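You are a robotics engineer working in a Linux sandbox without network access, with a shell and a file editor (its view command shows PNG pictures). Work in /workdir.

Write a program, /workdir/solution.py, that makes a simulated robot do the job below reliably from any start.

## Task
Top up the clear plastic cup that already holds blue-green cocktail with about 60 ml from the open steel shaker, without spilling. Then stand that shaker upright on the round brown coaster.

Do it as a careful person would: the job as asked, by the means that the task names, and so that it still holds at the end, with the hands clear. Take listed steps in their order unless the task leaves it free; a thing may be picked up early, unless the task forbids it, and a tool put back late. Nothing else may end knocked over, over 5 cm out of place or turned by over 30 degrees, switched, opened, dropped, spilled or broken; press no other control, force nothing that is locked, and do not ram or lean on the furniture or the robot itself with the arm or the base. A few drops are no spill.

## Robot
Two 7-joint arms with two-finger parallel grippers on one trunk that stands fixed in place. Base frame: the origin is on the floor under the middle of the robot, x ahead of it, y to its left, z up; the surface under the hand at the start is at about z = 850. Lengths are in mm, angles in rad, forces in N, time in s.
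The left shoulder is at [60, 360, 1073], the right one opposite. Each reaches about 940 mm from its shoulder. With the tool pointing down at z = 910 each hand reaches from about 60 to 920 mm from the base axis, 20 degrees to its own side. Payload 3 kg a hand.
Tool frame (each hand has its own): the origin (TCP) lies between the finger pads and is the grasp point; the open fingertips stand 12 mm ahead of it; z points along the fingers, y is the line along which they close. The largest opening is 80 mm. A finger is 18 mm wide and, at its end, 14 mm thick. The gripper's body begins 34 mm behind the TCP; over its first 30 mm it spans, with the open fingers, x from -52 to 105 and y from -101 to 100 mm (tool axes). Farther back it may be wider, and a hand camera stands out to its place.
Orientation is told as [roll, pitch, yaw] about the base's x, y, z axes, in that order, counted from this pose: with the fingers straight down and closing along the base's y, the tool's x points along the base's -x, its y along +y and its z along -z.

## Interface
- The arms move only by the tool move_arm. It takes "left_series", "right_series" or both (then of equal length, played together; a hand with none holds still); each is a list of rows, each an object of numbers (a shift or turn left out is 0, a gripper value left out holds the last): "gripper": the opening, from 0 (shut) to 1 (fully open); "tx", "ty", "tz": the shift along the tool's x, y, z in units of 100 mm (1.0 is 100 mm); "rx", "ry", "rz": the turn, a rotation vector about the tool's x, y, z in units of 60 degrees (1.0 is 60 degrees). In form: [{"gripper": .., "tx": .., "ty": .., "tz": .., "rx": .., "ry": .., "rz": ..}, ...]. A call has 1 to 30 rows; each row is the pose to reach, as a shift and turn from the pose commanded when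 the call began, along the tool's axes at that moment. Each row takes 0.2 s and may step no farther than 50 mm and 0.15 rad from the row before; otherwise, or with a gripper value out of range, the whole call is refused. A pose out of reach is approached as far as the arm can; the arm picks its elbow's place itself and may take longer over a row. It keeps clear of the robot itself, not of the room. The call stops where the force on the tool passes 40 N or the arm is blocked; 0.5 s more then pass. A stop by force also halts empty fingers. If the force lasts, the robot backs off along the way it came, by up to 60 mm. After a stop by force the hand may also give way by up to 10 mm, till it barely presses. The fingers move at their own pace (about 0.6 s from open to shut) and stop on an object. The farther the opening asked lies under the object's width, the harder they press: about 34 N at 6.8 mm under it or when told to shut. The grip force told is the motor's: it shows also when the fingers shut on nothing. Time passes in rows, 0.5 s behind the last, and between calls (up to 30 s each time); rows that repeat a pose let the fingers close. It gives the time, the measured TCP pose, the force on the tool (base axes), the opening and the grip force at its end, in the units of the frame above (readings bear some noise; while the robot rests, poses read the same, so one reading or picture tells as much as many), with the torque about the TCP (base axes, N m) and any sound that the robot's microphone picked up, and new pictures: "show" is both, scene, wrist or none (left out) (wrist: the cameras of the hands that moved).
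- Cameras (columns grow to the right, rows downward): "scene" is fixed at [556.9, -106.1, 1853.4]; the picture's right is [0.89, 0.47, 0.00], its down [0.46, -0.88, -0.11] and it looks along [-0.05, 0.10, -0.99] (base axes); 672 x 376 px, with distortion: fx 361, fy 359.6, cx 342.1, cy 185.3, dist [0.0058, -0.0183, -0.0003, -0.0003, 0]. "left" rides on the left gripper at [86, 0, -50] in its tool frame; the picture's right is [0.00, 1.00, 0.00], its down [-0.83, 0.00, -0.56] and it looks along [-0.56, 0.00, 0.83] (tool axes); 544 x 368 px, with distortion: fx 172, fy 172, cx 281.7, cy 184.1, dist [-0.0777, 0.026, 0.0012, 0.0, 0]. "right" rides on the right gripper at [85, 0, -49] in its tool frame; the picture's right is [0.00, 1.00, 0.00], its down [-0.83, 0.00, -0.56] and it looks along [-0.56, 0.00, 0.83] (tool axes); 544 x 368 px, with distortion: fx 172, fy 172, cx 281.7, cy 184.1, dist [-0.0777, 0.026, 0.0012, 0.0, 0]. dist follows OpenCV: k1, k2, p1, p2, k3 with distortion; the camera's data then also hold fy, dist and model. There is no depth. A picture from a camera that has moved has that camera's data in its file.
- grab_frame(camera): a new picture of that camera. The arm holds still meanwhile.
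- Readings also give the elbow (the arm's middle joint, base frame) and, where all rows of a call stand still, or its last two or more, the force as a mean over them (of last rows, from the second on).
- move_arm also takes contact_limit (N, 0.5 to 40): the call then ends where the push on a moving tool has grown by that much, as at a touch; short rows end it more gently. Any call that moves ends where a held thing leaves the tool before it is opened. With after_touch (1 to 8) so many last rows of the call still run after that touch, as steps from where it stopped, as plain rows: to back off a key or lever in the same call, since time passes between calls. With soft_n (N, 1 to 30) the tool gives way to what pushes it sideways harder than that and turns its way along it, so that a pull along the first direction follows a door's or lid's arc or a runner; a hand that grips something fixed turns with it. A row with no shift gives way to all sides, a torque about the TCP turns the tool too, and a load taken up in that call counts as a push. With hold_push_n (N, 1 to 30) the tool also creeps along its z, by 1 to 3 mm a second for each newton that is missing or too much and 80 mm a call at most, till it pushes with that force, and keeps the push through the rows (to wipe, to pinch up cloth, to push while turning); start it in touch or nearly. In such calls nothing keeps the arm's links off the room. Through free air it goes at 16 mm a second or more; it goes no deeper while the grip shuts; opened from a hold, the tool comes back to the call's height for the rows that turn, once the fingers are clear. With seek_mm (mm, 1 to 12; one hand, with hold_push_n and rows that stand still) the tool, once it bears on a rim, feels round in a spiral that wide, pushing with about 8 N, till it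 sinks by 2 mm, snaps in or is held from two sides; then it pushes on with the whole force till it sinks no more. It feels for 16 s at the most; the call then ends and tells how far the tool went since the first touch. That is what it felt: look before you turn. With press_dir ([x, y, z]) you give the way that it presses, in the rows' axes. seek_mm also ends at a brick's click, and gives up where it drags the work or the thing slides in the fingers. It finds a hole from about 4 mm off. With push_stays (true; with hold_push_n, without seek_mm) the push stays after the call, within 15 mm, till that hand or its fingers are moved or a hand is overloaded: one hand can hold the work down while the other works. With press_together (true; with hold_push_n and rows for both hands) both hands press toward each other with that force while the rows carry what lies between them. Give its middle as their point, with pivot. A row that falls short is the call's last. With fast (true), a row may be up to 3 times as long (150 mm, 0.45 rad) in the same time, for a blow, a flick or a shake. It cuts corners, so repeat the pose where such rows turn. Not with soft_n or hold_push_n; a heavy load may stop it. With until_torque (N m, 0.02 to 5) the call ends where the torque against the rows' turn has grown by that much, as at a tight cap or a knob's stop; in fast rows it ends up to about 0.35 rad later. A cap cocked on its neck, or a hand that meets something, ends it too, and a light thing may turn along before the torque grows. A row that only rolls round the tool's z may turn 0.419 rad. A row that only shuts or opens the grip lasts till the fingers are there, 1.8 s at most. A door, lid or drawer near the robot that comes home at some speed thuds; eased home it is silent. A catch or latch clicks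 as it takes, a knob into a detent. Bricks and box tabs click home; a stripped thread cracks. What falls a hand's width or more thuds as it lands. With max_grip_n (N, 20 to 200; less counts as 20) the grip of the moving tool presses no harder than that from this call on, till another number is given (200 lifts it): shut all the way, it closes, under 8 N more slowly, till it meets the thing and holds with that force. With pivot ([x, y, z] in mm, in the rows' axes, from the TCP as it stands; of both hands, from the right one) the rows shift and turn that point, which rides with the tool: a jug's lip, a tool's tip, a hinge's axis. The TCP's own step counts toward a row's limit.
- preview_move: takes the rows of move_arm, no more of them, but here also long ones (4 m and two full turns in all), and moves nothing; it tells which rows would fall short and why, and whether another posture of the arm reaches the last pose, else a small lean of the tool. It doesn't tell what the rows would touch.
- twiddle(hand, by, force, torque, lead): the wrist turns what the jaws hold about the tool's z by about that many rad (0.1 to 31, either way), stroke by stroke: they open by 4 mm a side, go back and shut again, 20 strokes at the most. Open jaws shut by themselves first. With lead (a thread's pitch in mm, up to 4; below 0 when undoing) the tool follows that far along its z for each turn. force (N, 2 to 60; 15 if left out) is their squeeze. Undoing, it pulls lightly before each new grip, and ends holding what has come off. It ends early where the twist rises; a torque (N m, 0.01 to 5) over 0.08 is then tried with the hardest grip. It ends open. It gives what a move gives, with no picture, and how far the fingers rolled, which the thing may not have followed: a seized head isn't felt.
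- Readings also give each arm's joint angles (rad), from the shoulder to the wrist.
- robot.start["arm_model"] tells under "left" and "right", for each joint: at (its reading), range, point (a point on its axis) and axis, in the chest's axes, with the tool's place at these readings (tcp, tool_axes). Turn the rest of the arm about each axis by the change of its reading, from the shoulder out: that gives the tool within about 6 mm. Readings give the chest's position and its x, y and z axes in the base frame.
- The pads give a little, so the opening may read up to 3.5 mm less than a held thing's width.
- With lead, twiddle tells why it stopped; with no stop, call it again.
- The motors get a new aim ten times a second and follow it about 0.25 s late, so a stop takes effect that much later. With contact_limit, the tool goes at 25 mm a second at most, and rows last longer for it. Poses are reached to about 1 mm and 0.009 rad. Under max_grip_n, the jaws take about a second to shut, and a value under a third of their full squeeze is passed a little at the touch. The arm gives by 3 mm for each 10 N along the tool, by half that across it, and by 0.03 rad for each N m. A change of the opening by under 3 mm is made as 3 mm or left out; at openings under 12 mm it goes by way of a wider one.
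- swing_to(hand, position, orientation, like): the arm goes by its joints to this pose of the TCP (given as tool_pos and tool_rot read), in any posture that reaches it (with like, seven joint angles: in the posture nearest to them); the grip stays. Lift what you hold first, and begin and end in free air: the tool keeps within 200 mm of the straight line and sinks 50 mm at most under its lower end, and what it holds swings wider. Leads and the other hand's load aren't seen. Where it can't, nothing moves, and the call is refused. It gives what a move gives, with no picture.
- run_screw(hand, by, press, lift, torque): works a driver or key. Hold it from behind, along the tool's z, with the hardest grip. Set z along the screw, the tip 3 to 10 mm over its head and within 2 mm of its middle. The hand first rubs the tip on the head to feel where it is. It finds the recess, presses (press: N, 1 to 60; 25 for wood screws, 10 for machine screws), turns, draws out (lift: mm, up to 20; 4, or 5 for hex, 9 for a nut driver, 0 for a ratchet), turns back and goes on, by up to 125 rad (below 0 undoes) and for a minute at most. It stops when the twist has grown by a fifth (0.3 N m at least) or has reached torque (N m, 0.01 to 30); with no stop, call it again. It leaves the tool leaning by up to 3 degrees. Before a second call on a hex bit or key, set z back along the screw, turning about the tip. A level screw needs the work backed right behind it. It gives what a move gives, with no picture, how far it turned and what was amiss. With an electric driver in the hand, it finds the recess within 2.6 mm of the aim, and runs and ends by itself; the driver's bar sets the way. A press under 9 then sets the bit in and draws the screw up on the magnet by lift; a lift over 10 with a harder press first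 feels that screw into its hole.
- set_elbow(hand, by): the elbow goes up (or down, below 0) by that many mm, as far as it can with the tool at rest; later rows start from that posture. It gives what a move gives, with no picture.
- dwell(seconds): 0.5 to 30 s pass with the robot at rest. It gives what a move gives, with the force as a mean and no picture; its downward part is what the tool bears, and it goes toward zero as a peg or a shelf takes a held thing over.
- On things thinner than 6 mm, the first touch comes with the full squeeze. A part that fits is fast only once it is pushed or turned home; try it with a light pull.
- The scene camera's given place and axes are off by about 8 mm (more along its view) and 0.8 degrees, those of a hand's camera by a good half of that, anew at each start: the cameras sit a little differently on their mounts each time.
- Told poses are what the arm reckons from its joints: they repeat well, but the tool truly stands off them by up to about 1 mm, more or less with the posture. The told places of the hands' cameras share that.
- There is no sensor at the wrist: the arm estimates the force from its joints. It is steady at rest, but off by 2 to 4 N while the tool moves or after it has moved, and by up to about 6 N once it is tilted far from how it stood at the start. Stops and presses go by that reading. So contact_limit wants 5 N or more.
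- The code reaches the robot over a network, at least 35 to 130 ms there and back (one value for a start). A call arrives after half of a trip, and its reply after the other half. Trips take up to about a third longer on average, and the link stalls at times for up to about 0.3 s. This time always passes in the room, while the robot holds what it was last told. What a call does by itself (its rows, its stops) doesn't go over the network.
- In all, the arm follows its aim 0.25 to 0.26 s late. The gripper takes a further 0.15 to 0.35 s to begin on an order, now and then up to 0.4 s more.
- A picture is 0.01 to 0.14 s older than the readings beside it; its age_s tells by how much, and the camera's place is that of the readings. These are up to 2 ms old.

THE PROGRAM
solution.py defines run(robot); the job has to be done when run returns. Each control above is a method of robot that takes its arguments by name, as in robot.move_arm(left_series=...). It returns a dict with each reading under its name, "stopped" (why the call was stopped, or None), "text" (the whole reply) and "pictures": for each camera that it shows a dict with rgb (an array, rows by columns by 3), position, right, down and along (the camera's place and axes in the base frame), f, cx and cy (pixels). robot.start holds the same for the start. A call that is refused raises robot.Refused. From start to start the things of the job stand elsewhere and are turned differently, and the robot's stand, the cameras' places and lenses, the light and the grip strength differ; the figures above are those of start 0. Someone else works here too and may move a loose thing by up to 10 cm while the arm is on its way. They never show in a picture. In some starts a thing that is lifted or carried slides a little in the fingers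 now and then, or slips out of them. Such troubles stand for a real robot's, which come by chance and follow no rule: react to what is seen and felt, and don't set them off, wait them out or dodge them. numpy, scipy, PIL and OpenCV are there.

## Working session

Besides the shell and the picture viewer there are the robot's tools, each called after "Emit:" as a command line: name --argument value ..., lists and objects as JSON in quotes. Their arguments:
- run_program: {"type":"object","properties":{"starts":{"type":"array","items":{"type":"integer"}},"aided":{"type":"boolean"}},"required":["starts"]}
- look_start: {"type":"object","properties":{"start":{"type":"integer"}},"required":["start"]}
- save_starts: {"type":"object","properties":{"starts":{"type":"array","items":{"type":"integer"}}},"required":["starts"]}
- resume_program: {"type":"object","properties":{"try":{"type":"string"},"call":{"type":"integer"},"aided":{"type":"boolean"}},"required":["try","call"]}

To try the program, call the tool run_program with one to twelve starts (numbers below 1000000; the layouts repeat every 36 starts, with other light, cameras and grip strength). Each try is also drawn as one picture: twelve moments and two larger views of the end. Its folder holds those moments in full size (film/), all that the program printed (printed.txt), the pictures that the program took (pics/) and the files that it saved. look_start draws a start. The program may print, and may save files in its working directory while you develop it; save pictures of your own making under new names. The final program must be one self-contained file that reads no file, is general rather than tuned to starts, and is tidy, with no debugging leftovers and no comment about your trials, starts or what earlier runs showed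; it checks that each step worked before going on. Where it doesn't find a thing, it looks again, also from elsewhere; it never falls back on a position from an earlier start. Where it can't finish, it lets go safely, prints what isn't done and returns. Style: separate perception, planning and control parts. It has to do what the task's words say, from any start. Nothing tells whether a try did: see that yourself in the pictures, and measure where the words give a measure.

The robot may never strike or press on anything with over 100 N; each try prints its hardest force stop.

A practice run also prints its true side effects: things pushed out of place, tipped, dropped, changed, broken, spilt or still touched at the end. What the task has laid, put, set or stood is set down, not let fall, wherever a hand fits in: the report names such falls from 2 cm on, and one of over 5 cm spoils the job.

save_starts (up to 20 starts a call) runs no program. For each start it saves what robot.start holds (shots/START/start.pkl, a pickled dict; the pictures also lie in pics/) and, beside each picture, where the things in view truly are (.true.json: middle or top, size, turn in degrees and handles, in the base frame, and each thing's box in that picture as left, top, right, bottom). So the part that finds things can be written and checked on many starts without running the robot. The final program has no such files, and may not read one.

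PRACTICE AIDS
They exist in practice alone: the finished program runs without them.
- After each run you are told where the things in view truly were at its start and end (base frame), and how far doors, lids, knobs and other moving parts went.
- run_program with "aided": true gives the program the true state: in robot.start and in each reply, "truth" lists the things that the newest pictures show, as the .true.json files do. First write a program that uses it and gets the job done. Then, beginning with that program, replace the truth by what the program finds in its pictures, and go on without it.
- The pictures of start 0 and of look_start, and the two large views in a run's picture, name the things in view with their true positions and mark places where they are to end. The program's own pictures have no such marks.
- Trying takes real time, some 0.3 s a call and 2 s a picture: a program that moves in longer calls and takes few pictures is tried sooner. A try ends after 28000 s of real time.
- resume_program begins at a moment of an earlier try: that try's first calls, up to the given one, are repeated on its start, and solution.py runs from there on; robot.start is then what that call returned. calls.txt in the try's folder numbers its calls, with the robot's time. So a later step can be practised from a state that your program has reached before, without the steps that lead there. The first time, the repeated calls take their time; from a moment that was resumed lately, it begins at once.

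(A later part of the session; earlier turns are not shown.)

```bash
    options["tcp"] = eyes - tool @ mount[0]
    options["above"] = options["tcp"] + 110.0 * UP + 40.0 * heading(side)
    right, down, along = np.moveaxis((subject.sights - eyes[:, None]) @ tool @ mount[1].T, -1, 0)
    fingers = np.where(np.abs(right) < 0.28 * along, 0.6, 0.25)
    shown = (np.abs(right) < 1.25 * along) & (down > -0.95 * along) & (down < fingers * along)
    shown &= ~np.array([sight_blocked(eye, subject.sights, *blockers) for eye in eyes])
    missed = 1.0 - shown.mean(axis=1)
    options["cost"] = (3 * missed + options["range"] / 250 + 0.3 * np.abs(options["squint"])
                       + 0.15 * options["off_side"] ** 2)
    candidates = options.rows(missed < 0.55).best()
    for first in range(0, len(candidates), 400):
        options = candidates.rows(slice(first, first + 400))
        index, postures = room.arm.postures(options["above"], options["tool"], 5)
        options = options.rows(index)
        options["joints"] = options["entry"] = postures
        shares = np.linspace(0, 1, 4)[:, None]
        tcp = options["above"][:, None] + shares * (options["tcp"] - options["above"])[:, None]
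        options.follow(room, (tcp, np.repeat(options["tool"][:, None], len(shares), axis=1)))
        options = options.best(200)
        if len(options):
            options["cost"] += room.swing_cost(room.arm.rest, options["entry"])
            best = options.best(1)
            if len(best):
                return Lookout(best["entry"][0], (best["above"][0], best["tool"][0]), (best["tcp"][0], best["tool"][0]))
    return None


def plan_watched_pour(room, watcher, mount, holding, grip, cup, coaster):
    """A way to pour, if possible one that leads on to the coaster, and a lookout for the watching arm."""
    arm = room.arm
    pours = plan_pours(room, holding, grip, cup, watcher.shoulder)
    for options in (plan_placings(room, pours.best(30), grip, coaster), pours):
        options = options.best(6, per=("pour", "aside"))
        for plan in map(options.rows, np.arange(len(options))[:, None]):
            tcp, tool = single(pour_path(grip, cup, plan["pour"], plan["aside"], np.radians([20, 45, 70, 90])))
            postures = postures_along(arm, plan["upright"][0], (tcp, tool))
            mouths = [tcp[i] + circle(grip.rim, SHAKER_RIM_R, 6, grip.axis) @ tool[i].T for i in (1, 2)]
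            target = on_level(cup, 880.0)
            subject = Subject(target, np.vstack([circle(target, 30.0, 16)] + mouths),
                              plan["pour"][0] + plan["aside"][0], (190.0, 230.0, 280.0), (54, 59))
            lookout = plan_lookout(Room(watcher, cup_posts(cup), arm.body(postures, grip)), mount, subject,
                                   arm.body(postures[-2:]))
            if lookout:
                return plan, lookout
    return None
'''
s=s.replace('''# ---- Paths: each gives the TCP and the tool axes, by candidate and step ----
''','''# ---- Paths: each gives the TCP and the tool axes, by candidate and step ----

def single(path):
    """The path of the first candidate."""
    return path[0][0], path[1][0]

''')
open(p,'w').write(s)
E
cat > src/d_ctl.py <<'E'


# ======================================================================================
# Control
# ======================================================================================

ROW_SECONDS = 0.2
OPEN_GAP = 79.3
GRASPED_GAP = (72.5, 78.0)  # the fingers' opening right after a good grasp
LOST_GAP = 66.0
GAP_PER_MM = 0.125  # the opening grows by this as the tapered shaker slides down
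NEAR_ENOUGH_ML = 6.0
AFTERFLOW_S = 0.85  # the stream runs on for this long after the picture on which it is stopped
ON_COASTER = 13.0  # within this of the middle, the whole foot stands on the coaster
MAX_STEPS = 24


class Rig:
    """The robot: its latest readings, its moves, its pictures and what it holds."""

    def __init__(self, robot):
        self.robot = robot
        self.state = dict(robot.start)
        self.arms = {hand: Arm(robot.start, hand) for hand in HANDS}
        self.holder, self.grip, self.grasped_gap = None, Grip(), 0.0
        self.shifts = {hand: [] for hand in HANDS}
        self.mounts = {}
        for hand in HANDS:
            self.view(hand, robot.start["pictures"][hand])

    def call(self, control, **arguments):
        try:
            reply = getattr(self.robot, control)(**arguments)
        except self.robot.Refused as refusal:
            raise Trouble(f"{control} was refused ({refusal})") from None
        self.state.update(reply)
        return reply

    # ---- Readings and pictures ----

    def pose(self, hand):
        return np.array(self.state[hand + "_tool_pos"], float), axes_from_angles(self.state[hand + "_tool_rot"])

    def joints(self, hand):
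        return np.array(self.state[hand + "_joint angles"], float)

    def gap(self, hand):
        return self.state[hand + "_finger_gap"]

    def is_at(self, hand, tcp, tool):
        at, now = self.pose(hand)
        return np.linalg.norm(at - tcp) < 8.0 and np.linalg.norm(rotvec_of(now.T @ tool)) < 0.06

    def body(self, hand):
        return self.arms[hand].body(self.joints(hand), self.grip if hand == self.holder else None)

    def holding(self, hand, grip):
        """The hand's present state, as the one option to plan on from."""
        tcp, tool = self.pose(hand)
        return holding_options(self.joints(hand), tcp + tool @ grip.stand, np.arctan2(tool[1, 2], tool[0, 2]))

    def held_outline(self):
        tcp, tool = self.pose(self.holder)
        return tcp + self.grip.outline() @ tool.T

    def view(self, camera, picture):
        """A view from a picture of now; a hand's camera is set right by the pads that it shows."""
        bodies = [self.arms[hand].body(self.joints(hand)) for hand in HANDS]
        blockers = tuple(np.concatenate(part) for part in zip(*bodies))
        if camera == "scene":
            return View(picture, 0.0, blockers)
        tcp, tool = self.pose(camera)
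        shifts = self.shifts[camera]
        if self.gap(camera) > OPEN_GAP and len(shifts) < 5:
            shift = camera_shift(picture, tcp, tool)
            shifts += [] if shift is None else [shift]
        view = View(picture, tool @ np.median(shifts or [np.zeros(3)], axis=0), blockers, 0.02)
        self.mounts[camera] = ((view.position - tcp) @ tool, view.axes @ tool)
        return view

    def look(self, camera):
        return self.view(camera, self.call("grab_frame", camera=camera)["pictures"][camera])

    # ---- Moves ----

    def send(self, hand, tcp, tool, **limits):
        """Play poses as the rows of one call. Tells what went amiss, if anything."""
        at, now = self.pose(hand)
        steps = np.hstack([(tcp - at) @ now / 100, rotvec_of(now.T @ tool) / (np.pi / 3)])
        rows = [dict(zip(("tx", "ty", "tz", "rx", "ry", "rz"), map(float, step))) for step in steps]
        stopped = self.call("move_arm", **{hand + "_series": rows}, **limits)["stopped"]
        return self.feel_slip() or stopped or (None if self.is_at(hand, tcp[-1], tool[-1]) else "the arm fell short")

    def play(self, hand, path, speed, spin, **limits):
        """Go through the poses of a path, at up to speed (mm/s) and spin (rad/s). Tells what went amiss."""
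        tcp, tool = timed_poses(self.pose(hand), path, speed * ROW_SECONDS, spin * ROW_SECONDS)
        for first in range(0, len(tcp), 30):
            amiss = self.send(hand, tcp[first:first + 30], tool[first:first + 30], **limits)
            if amiss:
                return amiss
        return None

    def move(self, hand, path, speed=150.0, spin=0.5):
        amiss = self.play(hand, path, speed, spin)
        if amiss:
            raise Trouble(f"{amiss} ({hand} hand)")

    def swing(self, hand, joints):
        tcp, tool = single(self.arms[hand].forward(joints[None]))
        stopped = self.call("swing_to", hand=hand, position=tcp.tolist(), like=joints.tolist(),
                            orientation=angles_from_axes(tool).tolist())["stopped"]
        if stopped or not self.is_at(hand, tcp, tool):
            raise Trouble(f"the {hand} arm did not finish its swing")

    # ---- Fingers ----

    def grasp(self, hand):
        self.call("move_arm", **{hand + "_series": [{"gripper": 0.0}] * 3})
        if not GRASPED_GAP[0] < self.gap(hand) < GRASPED_GAP[1]:
            raise Trouble("the fingers did not get a good hold of the shaker")
        self.holder, self.grip, self.grasped_gap = hand, Grip(), self.gap(hand)

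    def open(self, hand):
        self.call("move_arm", **{hand + "_series": [{"gripper": 1.0}] * 4})
        if hand == self.holder:
            self.holder = None

    def feel_slip(self):
        """Tell from the fingers' opening whether the shaker has slid down or is gone."""
        if self.holder is None:
            return None
        gap = self.gap(self.holder)
        if gap < LOST_GAP:
            self.holder = None
            return "the shaker slipped out of the fingers"
        rise = (self.grasped_gap - gap) / GAP_PER_MM
        if rise < min(self.grip.rise, 0.0) - 8.0:
            self.grip = replace(self.grip, rise=rise)
            return "the shaker slid down in the fingers"
        return None


@dataclass
class Drink:
    """The level in the cup: as it was found, and now."""

    first: float
    level: float

    @property
    def added(self):
        return cup_volume(self.first, self.level)


class Pour:
    """One visit to the cup: one hand tilts the shaker, the other's camera follows it and the level."""

    def __init__(self, rig, plan, cup, drink):
        self.rig, self.hand, self.plan, self.cup, self.drink = rig, rig.holder, plan, cup, drink

    def path(self, degrees):
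        return single(pour_path(self.rig.grip, self.cup, self.plan["pour"], self.plan["aside"], np.radians(degrees)))

    def path_to(self, degrees):
        now = np.degrees(np.arccos(min(1.0, self.rig.pose(self.hand)[1][2] @ UP_IN_HAND)))
        return self.path(np.linspace(now, degrees, 2 + int(abs(degrees - now) / 8))[1:])

    def read(self, tilted=True):
        """Take a picture; from it, renew the level and how the shaker sits in the hand."""
        rig = self.rig
        view = rig.look(other(self.hand))
        if tilted:
            fit = fit_grip(view, *rig.pose(self.hand), rig.grip)
            if fit.share > 0.3 and np.linalg.norm(Grip(*fit.values).rim - rig.grip.rim) > 2.0:
                rig.grip = Grip(*fit.values)
        fit = fit_drink(view, on_level(self.cup, self.drink.level), (0.01, 0.01, 30.0), (8.0, 4.0, 2.0, 2.0),
                        rig.held_outline() if rig.holder else None)
        if fit.share < 0.12:
            raise Trouble("the level in the cup cannot be read")
        self.drink.level = fit.values[2]

    def stream(self, tilt, step):
        """Tilt on by steps till enough is on its way. Gives the last tilt, or None if the shaker ran dry."""
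        rig, begun, readings = self.rig, self.drink.added, []
        while tilt + step < np.degrees(MAX_TILT):
            tilt += step
            rig.move(self.hand, self.path_to(tilt), speed=80.0, spin=0.3)
            self.read()
            readings.append((rig.state["time"], self.drink.added))
            if self.drink.added < begun + 3.0:
                readings = readings[-1:]
            else:
                step = FLOW_STEP
                rows = rows_still_to_pour(readings)
                if rows is not None:
                    tilts = tilt + 0.25 * np.arange(1, rows + 1)
                    rig.send(self.hand, *self.path(np.r_[tilts, tilt - 5.0, tilt - 10.0, tilt - 14.0]))
                    return tilt
            if not rig.grip.sound:
                raise Trouble("the shaker has shifted too far in the fingers")
        return None

    def run(self):
        """Pour what is missing, and end upright whatever happens. Tells whether the shaker ran dry."""
        tilt, step = 52.0, SEEK_STEP
        try:
            for degrees in (35.0, tilt):
                self.rig.move(self.hand, self.path_to(degrees), speed=80.0, spin=0.35)
                self.read()
            while tilt is not None and self.drink.added < POUR_ML - NEAR_ENOUGH_ML:
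                tilt = self.stream(tilt, step)
                if tilt is not None:
                    self.rig.call("dwell", seconds=0.6)
                    self.read()
                    tilt, step = tilt - 2.0 * FLOW_STEP, FLOW_STEP
        finally:
            for _ in range(3):
                if not self.rig.play(self.hand, self.path_to(0.0), 80.0, 0.4):
                    break
            self.read(tilted=False)
        return tilt is None


class Job:
    """The whole job. Each step is planned from how things are, so a setback only costs a new try."""

    def __init__(self, robot):
        self.rig = Rig(robot)
        self.seen = {}
        self.spots = []
        self.drink = None
        self.dry = self.placed = False
        self.ways_out = {}

    # ---- What is known ----

    def place(self, name):
        return self.seen[name].place

    def shaker_foot(self):
        shaker = self.place("shaker")
        raised = "coaster" in self.seen and apart(shaker, self.place("coaster")) < COASTER_R
        return on_level(shaker, COASTER_Z if raised else TABLE_Z)

    def poured(self):
        return self.dry or (self.drink is not None and self.drink.added >= POUR_ML - NEAR_ENOUGH_ML)

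    def room(self, hand, around_shaker=True):
        posts = cup_posts(self.place("cup")) if "cup" in self.seen else []
        if around_shaker and self.rig.holder is None and "shaker" in self.seen:
            posts += shaker_posts(self.shaker_foot())
        return Room(self.rig.arms[hand], posts, self.rig.body(other(hand)))

    # ---- Looking ----

    def locate(self, name, views):
        """Tell whether the views show a thing. An earlier, closer sighting is kept if they agree with it."""
        known, shaker = self.seen.get(name), None
        if name == "coaster" and known:
            shaker = self.rig.held_outline() if self.rig.holder else (
                shaker_outline(self.shaker_foot()) if "shaker" in self.seen else None)
        found = find_disc(views, DISCS[name], known and known.place, shaker)
        if found and (not known or found.doubt < 1.5 * known.doubt or apart(found.place, known.place) > found.doubt):
            self.seen[name] = found
        return found is not None

    def watch(self, hand, lookout):
        self.rig.swing(hand, lookout.entry)
        self.ways_out[hand] = lookout.above
        self.rig.move(hand, lookout.post)
        return self.rig.look(hand)

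    def look_at(self, hand, target, radius, ranges, dips):
        """A view of a place from a free hand, which stays there; None if the hand has no way there."""
        rig = self.rig
        self.park(hand)
        centres, radii = rig.body(other(hand))
        if rig.holder or "shaker" in self.seen:
            wall = rig.held_outline() if rig.holder else shaker_outline(self.shaker_foot())
            centres, radii = np.vstack([centres, wall.reshape(4, -1, 3).mean(axis=1)]), np.r_[radii, [38.0] * 4]
        subject = Subject(target, circle(target, radius, 12), bearing(target, rig.arms[hand].shoulder), ranges, dips)
        lookout = plan_lookout(self.room(hand), rig.mounts[hand], subject, (centres, radii))
        return lookout and self.watch(hand, lookout)

    def survey(self):
        """Find the three things, from more places if the first pictures do not show them all."""
        rig = self.rig
        views = [rig.look(camera) for camera in ("scene",) + HANDS]
        self.spots = plain_spots(views)
        missing = [name for name in DISCS if not self.locate(name, views)]
        for target in SEARCH_PLACES:
            if not missing and all(rig.shifts.values()):
                break
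            hand = "right" if target[1] < 0 else "left"
            view = self.look_at(hand, on_level(target, TABLE_Z), 100.0, (450.0, 520.0), (60, 70))
            views = [rig.look("scene")] + ([view] if view else [])
            missing = [name for name in missing if not self.locate(name, views)]
            self.park(hand)
        if missing:
            raise Trouble("not found: " + ", ".join(missing))
        if self.drink is None:
            self.inspect_cup()

    def inspect_cup(self):
        """Look into the cup from above, for its exact place and the level of the drink."""
        cup = self.place("cup")
        for hand in sorted(HANDS, key=lambda hand: apart(cup, self.rig.arms[hand].shoulder)):
            view = self.look_at(hand, cup, 30.0, (260.0, 320.0), (72, 80))
            self.park(hand)
            if view and self.locate("cup", [view]):
                fit = fit_drink(view, self.place("cup"), (30.0, 30.0, 5.0), (5.0, 3.0, 2.0, 2.0))
                if fit.share > 0.3:
                    self.seen["cup"] = Sighting(fit.values, view.doubt(fit.values))
                    self.drink = Drink(fit.values[2], fit.values[2])
                    return
        raise Trouble("no clear look into the cup")

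    # ---- Free hands ----

    def let_go(self, hand):
        """Open the fingers, and note the way back out from round the shaker."""
        self.rig.open(hand)
        now = self.rig.holding(hand, Grip())
        self.ways_out[hand] = single(approach_path(now["foot"][0], now["azimuth"], WAY_OUT))

    def draw_back(self, hand):
        if hand in self.ways_out:
            self.rig.move(hand, self.ways_out.pop(hand), speed=100.0)

    def park(self, hand):
        """Bring a free hand to rest, beside the work."""
        rig, rest = self.rig, self.rig.arms[hand].rest
        if rig.gap(hand) < OPEN_GAP:
            self.let_go(hand)
        self.draw_back(hand)
        if rig.is_at(hand, PARK[hand], TOOL_DOWN):
            return
        for _ in range(4):
            if np.isfinite(self.room(hand).swing_cost(rig.joints(hand), rest[None])[0]):
                break
            tcp, tool = rig.pose(hand)
            rig.play(hand, (tcp + 60.0 * unit(UP + 0.7 * unit(PARK[hand] - tcp)), tool), 150.0, 0.5)
        rig.swing(hand, rest)

    # ---- Taking the shaker ----

    def plan_course(self, foot):
        return plan_course(self.rig.arms, foot, self.place("cup"), self.place("coaster"), not self.poured())

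    def sight_shaker(self, view):
        """Tell whether a close view shows the shaker standing upright, and note just where."""
        if not self.locate("shaker", [view]):
            return False
        mouth = self.shaker_foot() + SHAKER_HEIGHT * UP
        fit = fit_disc(view, DISCS["shaker"], mouth, 8.0, z_spread=5.0)
        self.seen["shaker"] = Sighting(fit.values, view.doubt(mouth))
        return fit.share > 0.5 and abs(fit.values[2] - mouth[2]) < 10.0

    def take(self):
        rig, foot = self.rig, self.shaker_foot()
        course = self.plan_course(foot)
        if course is None:
            raise Trouble("neither hand can get at the shaker")
        hand, azimuth = course.hand, course.plan["grasp"]

        def way(*stations):
            return single(approach_path(foot, azimuth, stations))

        rig.swing(hand, course.plan["entry"][0])
        for station, leeway in ((FAR_LOOK, 35.0), (NEAR_LOOK, 10.0)):
            self.ways_out[hand] = way(FAR_LOOK)
            rig.move(hand, way(station))
            if not self.sight_shaker(rig.look(hand)) or apart(self.place("shaker"), foot) > leeway:
                raise Trouble("the shaker does not stand where it was seen")
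            foot = self.shaker_foot()
            rest_of_way = approach_path(foot, azimuth, WAY_IN[WAY_IN.index(station) + 1:])
            if not np.isfinite(self.room(hand, False).follow(rig.joints(hand)[None], rest_of_way, leeway=3.0)[1][0]):
                raise Trouble("the way to the shaker is not clear")
        self.ways_out[hand] = way(*WAY_OUT)
        rig.move(hand, way(LINED_UP), speed=80.0)
        rig.move(hand, way((0.0, 0.0)), speed=25.0)
        rig.grasp(hand)
        del self.ways_out[hand]
        self.spots.insert(0, foot)

    # ---- With the shaker in hand ----

    def holding(self):
        return self.rig.holding(self.rig.holder, self.rig.grip)

    def carry(self, goal, azimuth, height):
        """Carry the shaker upright, feeling for a slip every so often, and more often near other things."""
        rig, now = self.rig, self.holding()
        steps = 2 + int(max(apart(now["foot"][0], goal) / 40.0, abs(wrap(azimuth - now["azimuth"])[0]) / 0.2))
        tcp, tool = single(carry_path(rig.grip, now["foot"], now["azimuth"], goal[None], azimuth, height, steps))
        first = 0
        for last, at in enumerate(tcp):
            near = min(apart(at, self.place("cup")), apart(at, self.place("coaster"))) < 130.0
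            if last in (0, len(tcp) - 1) or apart(at, tcp[max(0, first - 1)]) > (30.0 if near else 100.0):
                rig.move(rig.holder, (tcp[first:last + 1], tool[first:last + 1]), speed=100.0, spin=0.45)
                first = last + 1

    def pour(self):
        rig, hand = self.rig, self.rig.holder
        watcher = other(hand)
        self.locate("cup", [rig.look("scene")])
        cup = on_level(self.place("cup"), self.drink.level)
        choice = rig.grip.sound and plan_watched_pour(self.room(hand), rig.arms[watcher], rig.mounts[watcher],
                                                      self.holding(), rig.grip, cup, self.place("coaster"))
        if not choice:
            return self.put_aside()
        plan, lookout = choice
        self.carry(pour_start(rig.grip, cup, plan["pour"], plan["aside"])[0], plan["pour"], plan["to_cup"])
        view = self.watch(watcher, lookout)
        reach = 4.0 + 0.7 * self.seen["cup"].doubt
        fit = fit_drink(view, cup, (30.0, 30.0, 0.01), (reach, reach / 2, 3.0, 2.0, 2.0))
        if fit.share < 0.2 or apart(fit.values, cup) > 25.0:
            self.locate("cup", [view])
            raise Trouble("the cup is not where it was seen")
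        self.seen["cup"] = Sighting(fit.values, view.doubt(cup))
        self.dry = Pour(rig, plan, fit.values, self.drink).run()

    def plan_placing(self, spot):
        """The best way to stand the held shaker on a spot, or None."""
        options = plan_placings(self.room(self.rig.holder), self.holding(), self.rig.grip, spot)
        return options.rows([0]) if len(options) else None

    def set_down(self, spot, azimuth):
        """Lower the shaker till it stands, let go and draw back."""
        rig, hand = self.rig, self.rig.holder
        rig.move(hand, rig.grip.upright_pose(spot + 12.0 * UP, azimuth), speed=40.0)
        tcp, tool = rig.grip.upright_pose(spot, azimuth)
        for _ in range(3):
            rig.play(hand, (on_level(tcp, spot[2] + GRASP_HEIGHT - 6.0), tool), 8.0, 0.1, contact_limit=8.0)
            if rig.holder is None or self.holding()["foot"][0, 2] < spot[2] + 3.0:
                break
        rig.open(hand)
        self.seen["shaker"] = Sighting(spot, 15.0)
        # The open fingers pass the tapered wall only low down.
        self.ways_out[hand] = single(approach_path(spot, azimuth[None], WAY_OUT[1:]))
        rig.move(hand, (on_level(rig.pose(hand)[0], spot[2] + GRASP_HEIGHT), tool), speed=40.0)
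        rig.move(hand, (rig.pose(hand)[0] - LINED_UP[0] * heading(azimuth), tool), speed=30.0)
        self.draw_back(hand)

    def put_aside(self):
        """Stand the shaker on a plain spot, if possible one from which a new grasp leads on."""
        here = self.holding()["foot"][0]
        spots = [spot for spot in self.spots if apart(spot, self.place("coaster")) > 110.0]
        spots.sort(key=lambda spot: apart(spot, here) + apart(spot, RELAY_PLACE))
        choices = []
        for spot in spots:
            plan = self.plan_placing(spot)
            if plan:
                course = self.plan_course(spot)
                choices.append((course.left_over if course else np.inf, spot, plan))
                if choices[-1][0] == 0 or len(choices) == 6:
                    break
        if not choices:
            raise Trouble("no free spot to put the shaker down")
        _, spot, plan = min(choices, key=lambda choice: choice[0])
        self.carry(spot + LOW_CARRY * UP, plan["place"], plan["to_spot"])
        self.set_down(spot, plan["place"][0])

    def put_on_coaster(self):
        rig, hand = self.rig, self.rig.holder
        watcher = other(hand)
        self.locate("coaster", [rig.look("scene"), rig.look(watcher)])
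        aim = self.place("coaster")
        plan = self.plan_placing(aim)
        if not plan:
            return self.put_aside()
        self.carry(on_level(aim, TABLE_Z + LOW_CARRY), plan["place"], plan["to_spot"])
        view = self.look_at(watcher, aim, COASTER_R, (300.0, 380.0, 460.0, 560.0), (38, 50))
        view = view or rig.look(watcher)
        if not self.locate("coaster", [view, rig.look("scene")]) or apart(self.place("coaster"), aim) > 35.0:
            raise Trouble("the coaster is not where it was seen")
        self.set_down(self.place("coaster"), plan["place"][0])
        views = [rig.look(hand), rig.look(watcher)]
        if not self.sight_shaker(views[0]) or not self.locate("coaster", views):
            raise Trouble("the shaker is not seen standing on the coaster")
        if apart(self.place("shaker"), self.place("coaster")) > ON_COASTER:
            raise Trouble("the shaker stands off the coaster's middle")
        self.placed = True

    # ---- The whole ----

    def park_free_hands(self):
        for hand in sorted(HANDS, key=lambda hand: self.rig.gap(hand) < OPEN_GAP):
            if hand != self.rig.holder:
                self.park(hand)

    def advance(self, setbacks):
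        self.park_free_hands()
        if self.rig.holder is None:
            self.survey()
            self.take()
        elif setbacks >= 3:
            self.put_aside()
        elif not self.poured():
            self.pour()
        else:
            self.put_on_coaster()

    def wind_up(self):
        """Leave the shaker standing and the hands clear."""
        for step in (self.park_free_hands, self.put_aside, self.put_down_here):
            try:
                if step == self.park_free_hands or self.rig.holder:
                    step()
                    self.park_free_hands()
            except Trouble as trouble:
                print(f"While winding up: {trouble}.")

    def put_down_here(self):
        now = self.holding()
        self.set_down(on_level(now["foot"][0], TABLE_Z), now["azimuth"][0])

    def run(self):
        setbacks = 0
        for _ in range(MAX_STEPS):
            try:
                self.advance(setbacks)
                setbacks = 0
            except Trouble as trouble:
                print(f"Setback: {trouble}.")
                setbacks += 1
            if self.placed or setbacks > 5:
                break
        self.wind_up()
        added = self.drink.added if self.drink else 0.0
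        print(f"Poured about {added:.0f} ml.")
        if abs(added - POUR_ML) > 2 * NEAR_ENOUGH_ML:
            print(f"Not done: the cup did not get the {POUR_ML:.0f} ml asked for.")
        if not self.placed:
            print("Not done: the shaker does not stand on the coaster.")


def run(robot):
    Job(robot).run()
E
python3 - <<'E'
p='/workdir/src/c_plan.py'; s=open(p).read()
s=s.replace('''WAY_IN = WAY_OUT[::-1] + [(0.0, 0.0)]
''','''WAY_IN = WAY_OUT[::-1] + [(0.0, 0.0)]
SEARCH_PLACES = ((620.0, -220.0), (620.0, 220.0), (850.0, -150.0), (850.0, 250.0), (500.0, -480.0), (500.0, 500.0))
RELAY_PLACE = (620.0, 0.0)  # both hands reach well round here

SEEK_STEP, FLOW_STEP = 3.0, 1.1  # degrees of tilt between two pictures, before and while it flows
USUAL_FLOW = 10.0  # ml/s at such steps
AFTERFLOW_S = 0.85  # the stream runs on for this long after the picture on which it is stopped
ROW_SECONDS = 0.2
''')
s=s.replace("def follow(self, joints, path, grip=None):\n        \"\"\"Play","def follow(self, joints, path, grip=None, leeway=0.0):\n        \"\"\"Play").replace("(gap < 0) | (race > 7)","(gap < -leeway) | (race > 7)").replace("< -4.0, -1.0, gaps","< -4.0, -np.inf, gaps")
s=s.replace('''# ---- Search: options''','''def timed_poses(pose, path, stride, twist):
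    """Poses from one pose on through a path, no more than stride and twist apart, easing in and out."""
    tcp = np.vstack([pose[0], path[0]])
    tool = np.concatenate([pose[1][None], np.reshape(path[1], (-1, 3, 3))])
    turns = rotvec_of(tool[:-1].transpose(0, 2, 1) @ tool[1:])
    rows = np.maximum(np.linalg.norm(np.diff(tcp, axis=0), axis=1) / stride, np.linalg.norm(turns, axis=1) / twist)
    clock = np.r_[0.0, np.cumsum(rows + 1e-6)]
    paces = np.ones(int(np.ceil(clock[-1])))
    if len(paces) > 2:
        paces = np.r_[0.5, paces, 0.5]
    place = np.interp(np.cumsum(paces) / paces.sum() * clock[-1], clock, np.arange(len(clock)))
    leg = np.minimum(place.astype(int), len(turns) - 1)
    share = (place - leg)[:, None]
    return tcp[leg] + share * (tcp[leg + 1] - tcp[leg]), tool[leg] @ turn(share * turns[leg])


def rows_still_to_pour(readings):
    """For how many more rows the stream should run, or None if there is time for another reading.

    The readings are times and amounts poured, from the last one before the stream began.
    """
    times, amounts = np.transpose(readings[1:][-3:] if len(readings) > 2 else readings)
    if len(times) < 2:
        flow, interval = USUAL_FLOW, 1.0
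    else:
        interval = np.ptp(times) / (len(times) - 1)
        flow = max((amounts[-1] - amounts[0]) / np.ptp(times), 1.0 if len(readings) > 2 else USUAL_FLOW)
    seconds = (POUR_ML - amounts[-1]) / flow - AFTERFLOW_S
    return None if seconds > interval else int(round(max(0.0, seconds) / ROW_SECONDS))


# ---- Search: options''')
open(p,'w').write(s)
p='/workdir/src/d_ctl.py'; s=open(p).read()
s=s.replace("ROW_SECONDS = 0.2\n","").replace("AFTERFLOW_S = 0.85  # the stream runs on for this long after the picture on which it is stopped\n","")
open(p,'w').write(s)
E
dev/build.sh
```

```text
built
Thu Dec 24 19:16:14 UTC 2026
```

```bash
cd /workdir && ls -la . src dev && cat dev/build.sh && cat src/a_common.py
```

```text
.:
total 112
drwxr-xr-x 10 agent agent  4096 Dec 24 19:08 .
drwxr-xr-x 22 root  root   4096 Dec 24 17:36 ..
drwxr-xr-x  2 agent agent  4096 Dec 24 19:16 __pycache__
drwxr-xr-x  2 agent agent  4096 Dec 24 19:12 dev
drwxr-xr-x  2 agent agent  4096 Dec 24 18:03 pics
drwxr-xr-x 23 agent agent  4096 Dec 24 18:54 runs
drwxr-xr-x 74 agent agent  4096 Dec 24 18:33 shots
-rw-r--r--  1 agent agent 68389 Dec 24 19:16 solution.py
drwxr-xr-x  2 agent agent  4096 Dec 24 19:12 src
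drwxr-xr-x  2 agent agent  4096 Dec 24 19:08 src_v1
drwxr-xr-x  3 agent agent  4096 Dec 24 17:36 start0
-rw-r--r--  1 agent agent   694 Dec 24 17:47 tab.py

dev:
total 124
drwxr-xr-x  2 agent agent 4096 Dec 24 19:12 .
drwxr-xr-x 10 agent agent 4096 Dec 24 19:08 ..
-rw-r--r--  1 agent agent 1217 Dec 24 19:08 ana.py
-rwxr-xr-x  1 agent agent  164 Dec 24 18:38 build.sh
-rw-r--r--  1 agent agent 1235 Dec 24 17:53 cam0.py
-rw-r--r--  1 agent agent 1392 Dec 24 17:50 e1.py
-rw-r--r--  1 agent agent 2486 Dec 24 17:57 e2.py
-rw-r--r--  1 agent agent  682 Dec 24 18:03 e3.py
-rw-r--r--  1 agent agent 1439 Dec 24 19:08 ev.py
-rw-r--r--  1 agent agent 1432 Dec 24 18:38 fake.py
-rw-r--r--  1 agent agent 1333 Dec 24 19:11 g1.py
-rw-r--r--  1 agent agent  857 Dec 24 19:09 g2.py
-rw-r--r--  1 agent agent 1789 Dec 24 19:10 g3.py
-rw-r--r--  1 agent agent  463 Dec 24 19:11 g4.py
-rw-r--r--  1 agent agent  477 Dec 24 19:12 g5.py
-rw-r--r--  1 agent agent 1713 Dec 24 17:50 help0.py
-rw-r--r--  1 agent agent 1645 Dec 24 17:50 kin0.py
-rw-r--r--  1 agent agent  652 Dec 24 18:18 lib.py
-rw-r--r--  1 agent agent  888 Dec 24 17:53 mont.py
-rw-r--r--  1 agent agent 1042 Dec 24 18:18 p1.py
-rw-r--r--  1 agent agent  871 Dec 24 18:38 p2.py
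-rw-r--r--  1 agent agent 1104 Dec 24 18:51 spy.py
-rw-r--r--  1 agent agent  567 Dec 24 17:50 t1.py
-rw-r--r--  1 agent agent 1371 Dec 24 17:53 t2.py
-rw-r--r--  1 agent agent 1772 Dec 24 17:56 t3.py
-rw-r--r--  1 agent agent  287 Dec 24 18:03 t4.py
-rw-r--r--  1 agent agent  294 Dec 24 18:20 t5.py
-rw-r--r--  1 agent agent 2441 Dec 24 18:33 t6.py
-rw-r--r--  1 agent agent 1696 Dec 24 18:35 t7.py
-rw-r--r--  1 agent agent  704 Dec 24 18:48 v1.py
-rw-r--r--  1 agent agent 2151 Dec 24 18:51 x1.py

src:
total 84
drwxr-xr-x  2 agent agent  4096 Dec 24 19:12 .
drwxr-xr-x 10 agent agent  4096 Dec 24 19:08 ..
-rw-r--r--  1 agent agent  5220 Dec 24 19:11 a_common.py
-rw-r--r--  1 agent agent 14107 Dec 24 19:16 b_see.py
-rw-r--r--  1 agent agent 25015 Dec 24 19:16 c_plan.py
-rw-r--r--  1 agent agent 24047 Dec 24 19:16 d_ctl.py
#!/bin/bash
cd /workdir; cat src/[a-d]_*.py > solution.py; for f in "$@"; do cat dev/$f >> solution.py; done; python3 -m py_compile solution.py && echo built; date
"""Top up the cocktail cup with 60 ml from the shaker, then stand the shaker on the coaster.

One hand takes the shaker from the side, low down where it fits between the fingers, and tilts
it over the cup. The other hand's camera reads the level in the cup meanwhile. If the pouring
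hand cannot reach the coaster, it sets the shaker down for the other hand to take over.

Lengths are in mm, angles in rad, volumes in ml; places are in the base frame unless named
otherwise. The parts are: shapes and frames, perception, planning, control.
"""
import warnings
from dataclasses import astuple, dataclass, replace

import cv2
import numpy as np
from scipy.optimize import least_squares
from scipy.spatial.transform import Rotation

# ======================================================================================
# Shapes and frames
# ======================================================================================

POUR_ML = 60.0

TABLE_Z = 850.0
SHAKER_HEIGHT = 140.0
SHAKER_FOOT_R = 34.5
SHAKER_RIM_R = 42.5
CUP_RIM_Z = 919.0
CUP_RIM_R = 38.0
COASTER_R = 50.0
COASTER_Z = 856.0

HANDS = ("right", "left")
UP = np.array([0.0, 0.0, 1.0])
TOOL_DOWN = np.diag([-1.0, 1.0, -1.0])


class Trouble(Exception):
    """A step did not work; the job may be taken up again after a new look."""


def other(hand):
    return "left" if hand == "right" else "right"


def unit(vector):
    return vector / np.linalg.norm(vector, axis=-1, keepdims=True)


def wrap(angle):
    return (angle + np.pi) % (2 * np.pi) - np.pi


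def heading(azimuth):
    """Level unit vectors for an array of azimuths."""
    return np.stack([np.cos(azimuth), np.sin(azimuth), np.zeros_like(azimuth)], axis=-1)


def bearing(origin, target):
    return np.arctan2(target[1] - origin[1], target[0] - origin[0])


def on_level(place, z):
    return np.array([place[0], place[1], z], float)


def apart(a, b):
    """Distance between two places, seen from above."""
    return float(np.hypot(a[0] - b[0], a[1] - b[1]))


def turn(rotvec):
    """Rotation matrices for an array of rotation vectors."""
    rotvec = np.asarray(rotvec, float)
    return Rotation.from_rotvec(rotvec.reshape(-1, 3)).as_matrix().reshape(rotvec.shape + (3,))


def turn_between(a, b):
    """The least rotation that takes unit vector a to unit vector b."""
    axis = np.cross(a, b)
    size = np.linalg.norm(axis)
    return np.eye(3) if size < 1e-9 else turn(axis / size * np.arctan2(size, a @ b))


def rotvec_of(matrix):
    return Rotation.from_matrix(matrix).as_rotvec()


def axes_from_angles(angles):
    return Rotation.from_euler("xyz", angles).as_matrix() @ TOOL_DOWN


def angles_from_axes(axes):
    with warnings.catch_warnings():
        warnings.simplefilter("ignore")  # gimbal lock is harmless here
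        return Rotation.from_matrix(axes @ TOOL_DOWN.T).as_euler("xyz")


def side_axes(azimuth, pitch):
    """Tool axes with the fingers pointing along azimuth, dipped by pitch, camera on top."""
    ahead = heading(np.asarray(azimuth, float))
    z = ahead * np.cos(pitch) - UP * np.sin(pitch)
    x = ahead * np.sin(pitch) + UP * np.cos(pitch)
    return np.stack([x, np.cross(z, x), z], axis=-1)


def circle(centre, radius, count, axis=UP):
    angles = np.arange(count) * 2 * np.pi / count
    return centre + radius * heading(angles) @ turn_between(UP, axis).T


GRASP_HEIGHT = 56.5  # as low as the gripper's body allows; higher up the shaker is too wide
GRASP_PITCH = np.radians(5.0)
GRASP_SHORT = 6.0  # the TCP stays this far before the shaker's axis, so that the palm is clear
AHEAD_IN_HAND, _, UP_IN_HAND = side_axes(0.0, GRASP_PITCH)


@dataclass(frozen=True)
class Grip:
    """How the shaker has moved in the fingers since they shut; its parts are in the tool frame."""

    rise: float = 0.0
    aside: float = 0.0
    lean: float = 0.0

    @property
    def axis(self):
        return UP_IN_HAND * np.cos(self.lean) + AHEAD_IN_HAND * np.sin(self.lean)

    @property
    def foot(self):
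        between_pads = GRASP_SHORT * AHEAD_IN_HAND + [0.0, self.aside, 0.0]
        return between_pads + (self.rise - GRASP_HEIGHT) * self.axis

    @property
    def rim(self):
        return self.foot + SHAKER_HEIGHT * self.axis

    @property
    def stand(self):
        """The point to bring onto a surface: the foot, but no nearer than leaves room for the hand."""
        return self.foot - max(0.0, GRASP_HEIGHT + self.foot @ UP_IN_HAND) * UP_IN_HAND

    @property
    def sound(self):
        """Whether the shaker still sits well enough to pour from."""
        return self.rise < 20.0 and abs(self.lean) < np.radians(15.0)

    def outline(self):
        return shaker_outline(self.foot, self.axis)

    def upright_pose(self, stand, azimuth):
        """TCP and tool axes that stand the shaker at a place, with the fingers along azimuth."""
        axes = side_axes(azimuth, GRASP_PITCH)
        return stand - axes @ self.stand, axes


def shaker_outline(foot, axis=UP):
    """Points on the shaker's wall."""
    return np.vstack([circle(foot + share * SHAKER_HEIGHT * axis,
                             SHAKER_FOOT_R + share * (SHAKER_RIM_R - SHAKER_FOOT_R), 12, axis)
                      for share in np.linspace(0, 1, 4)])
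```

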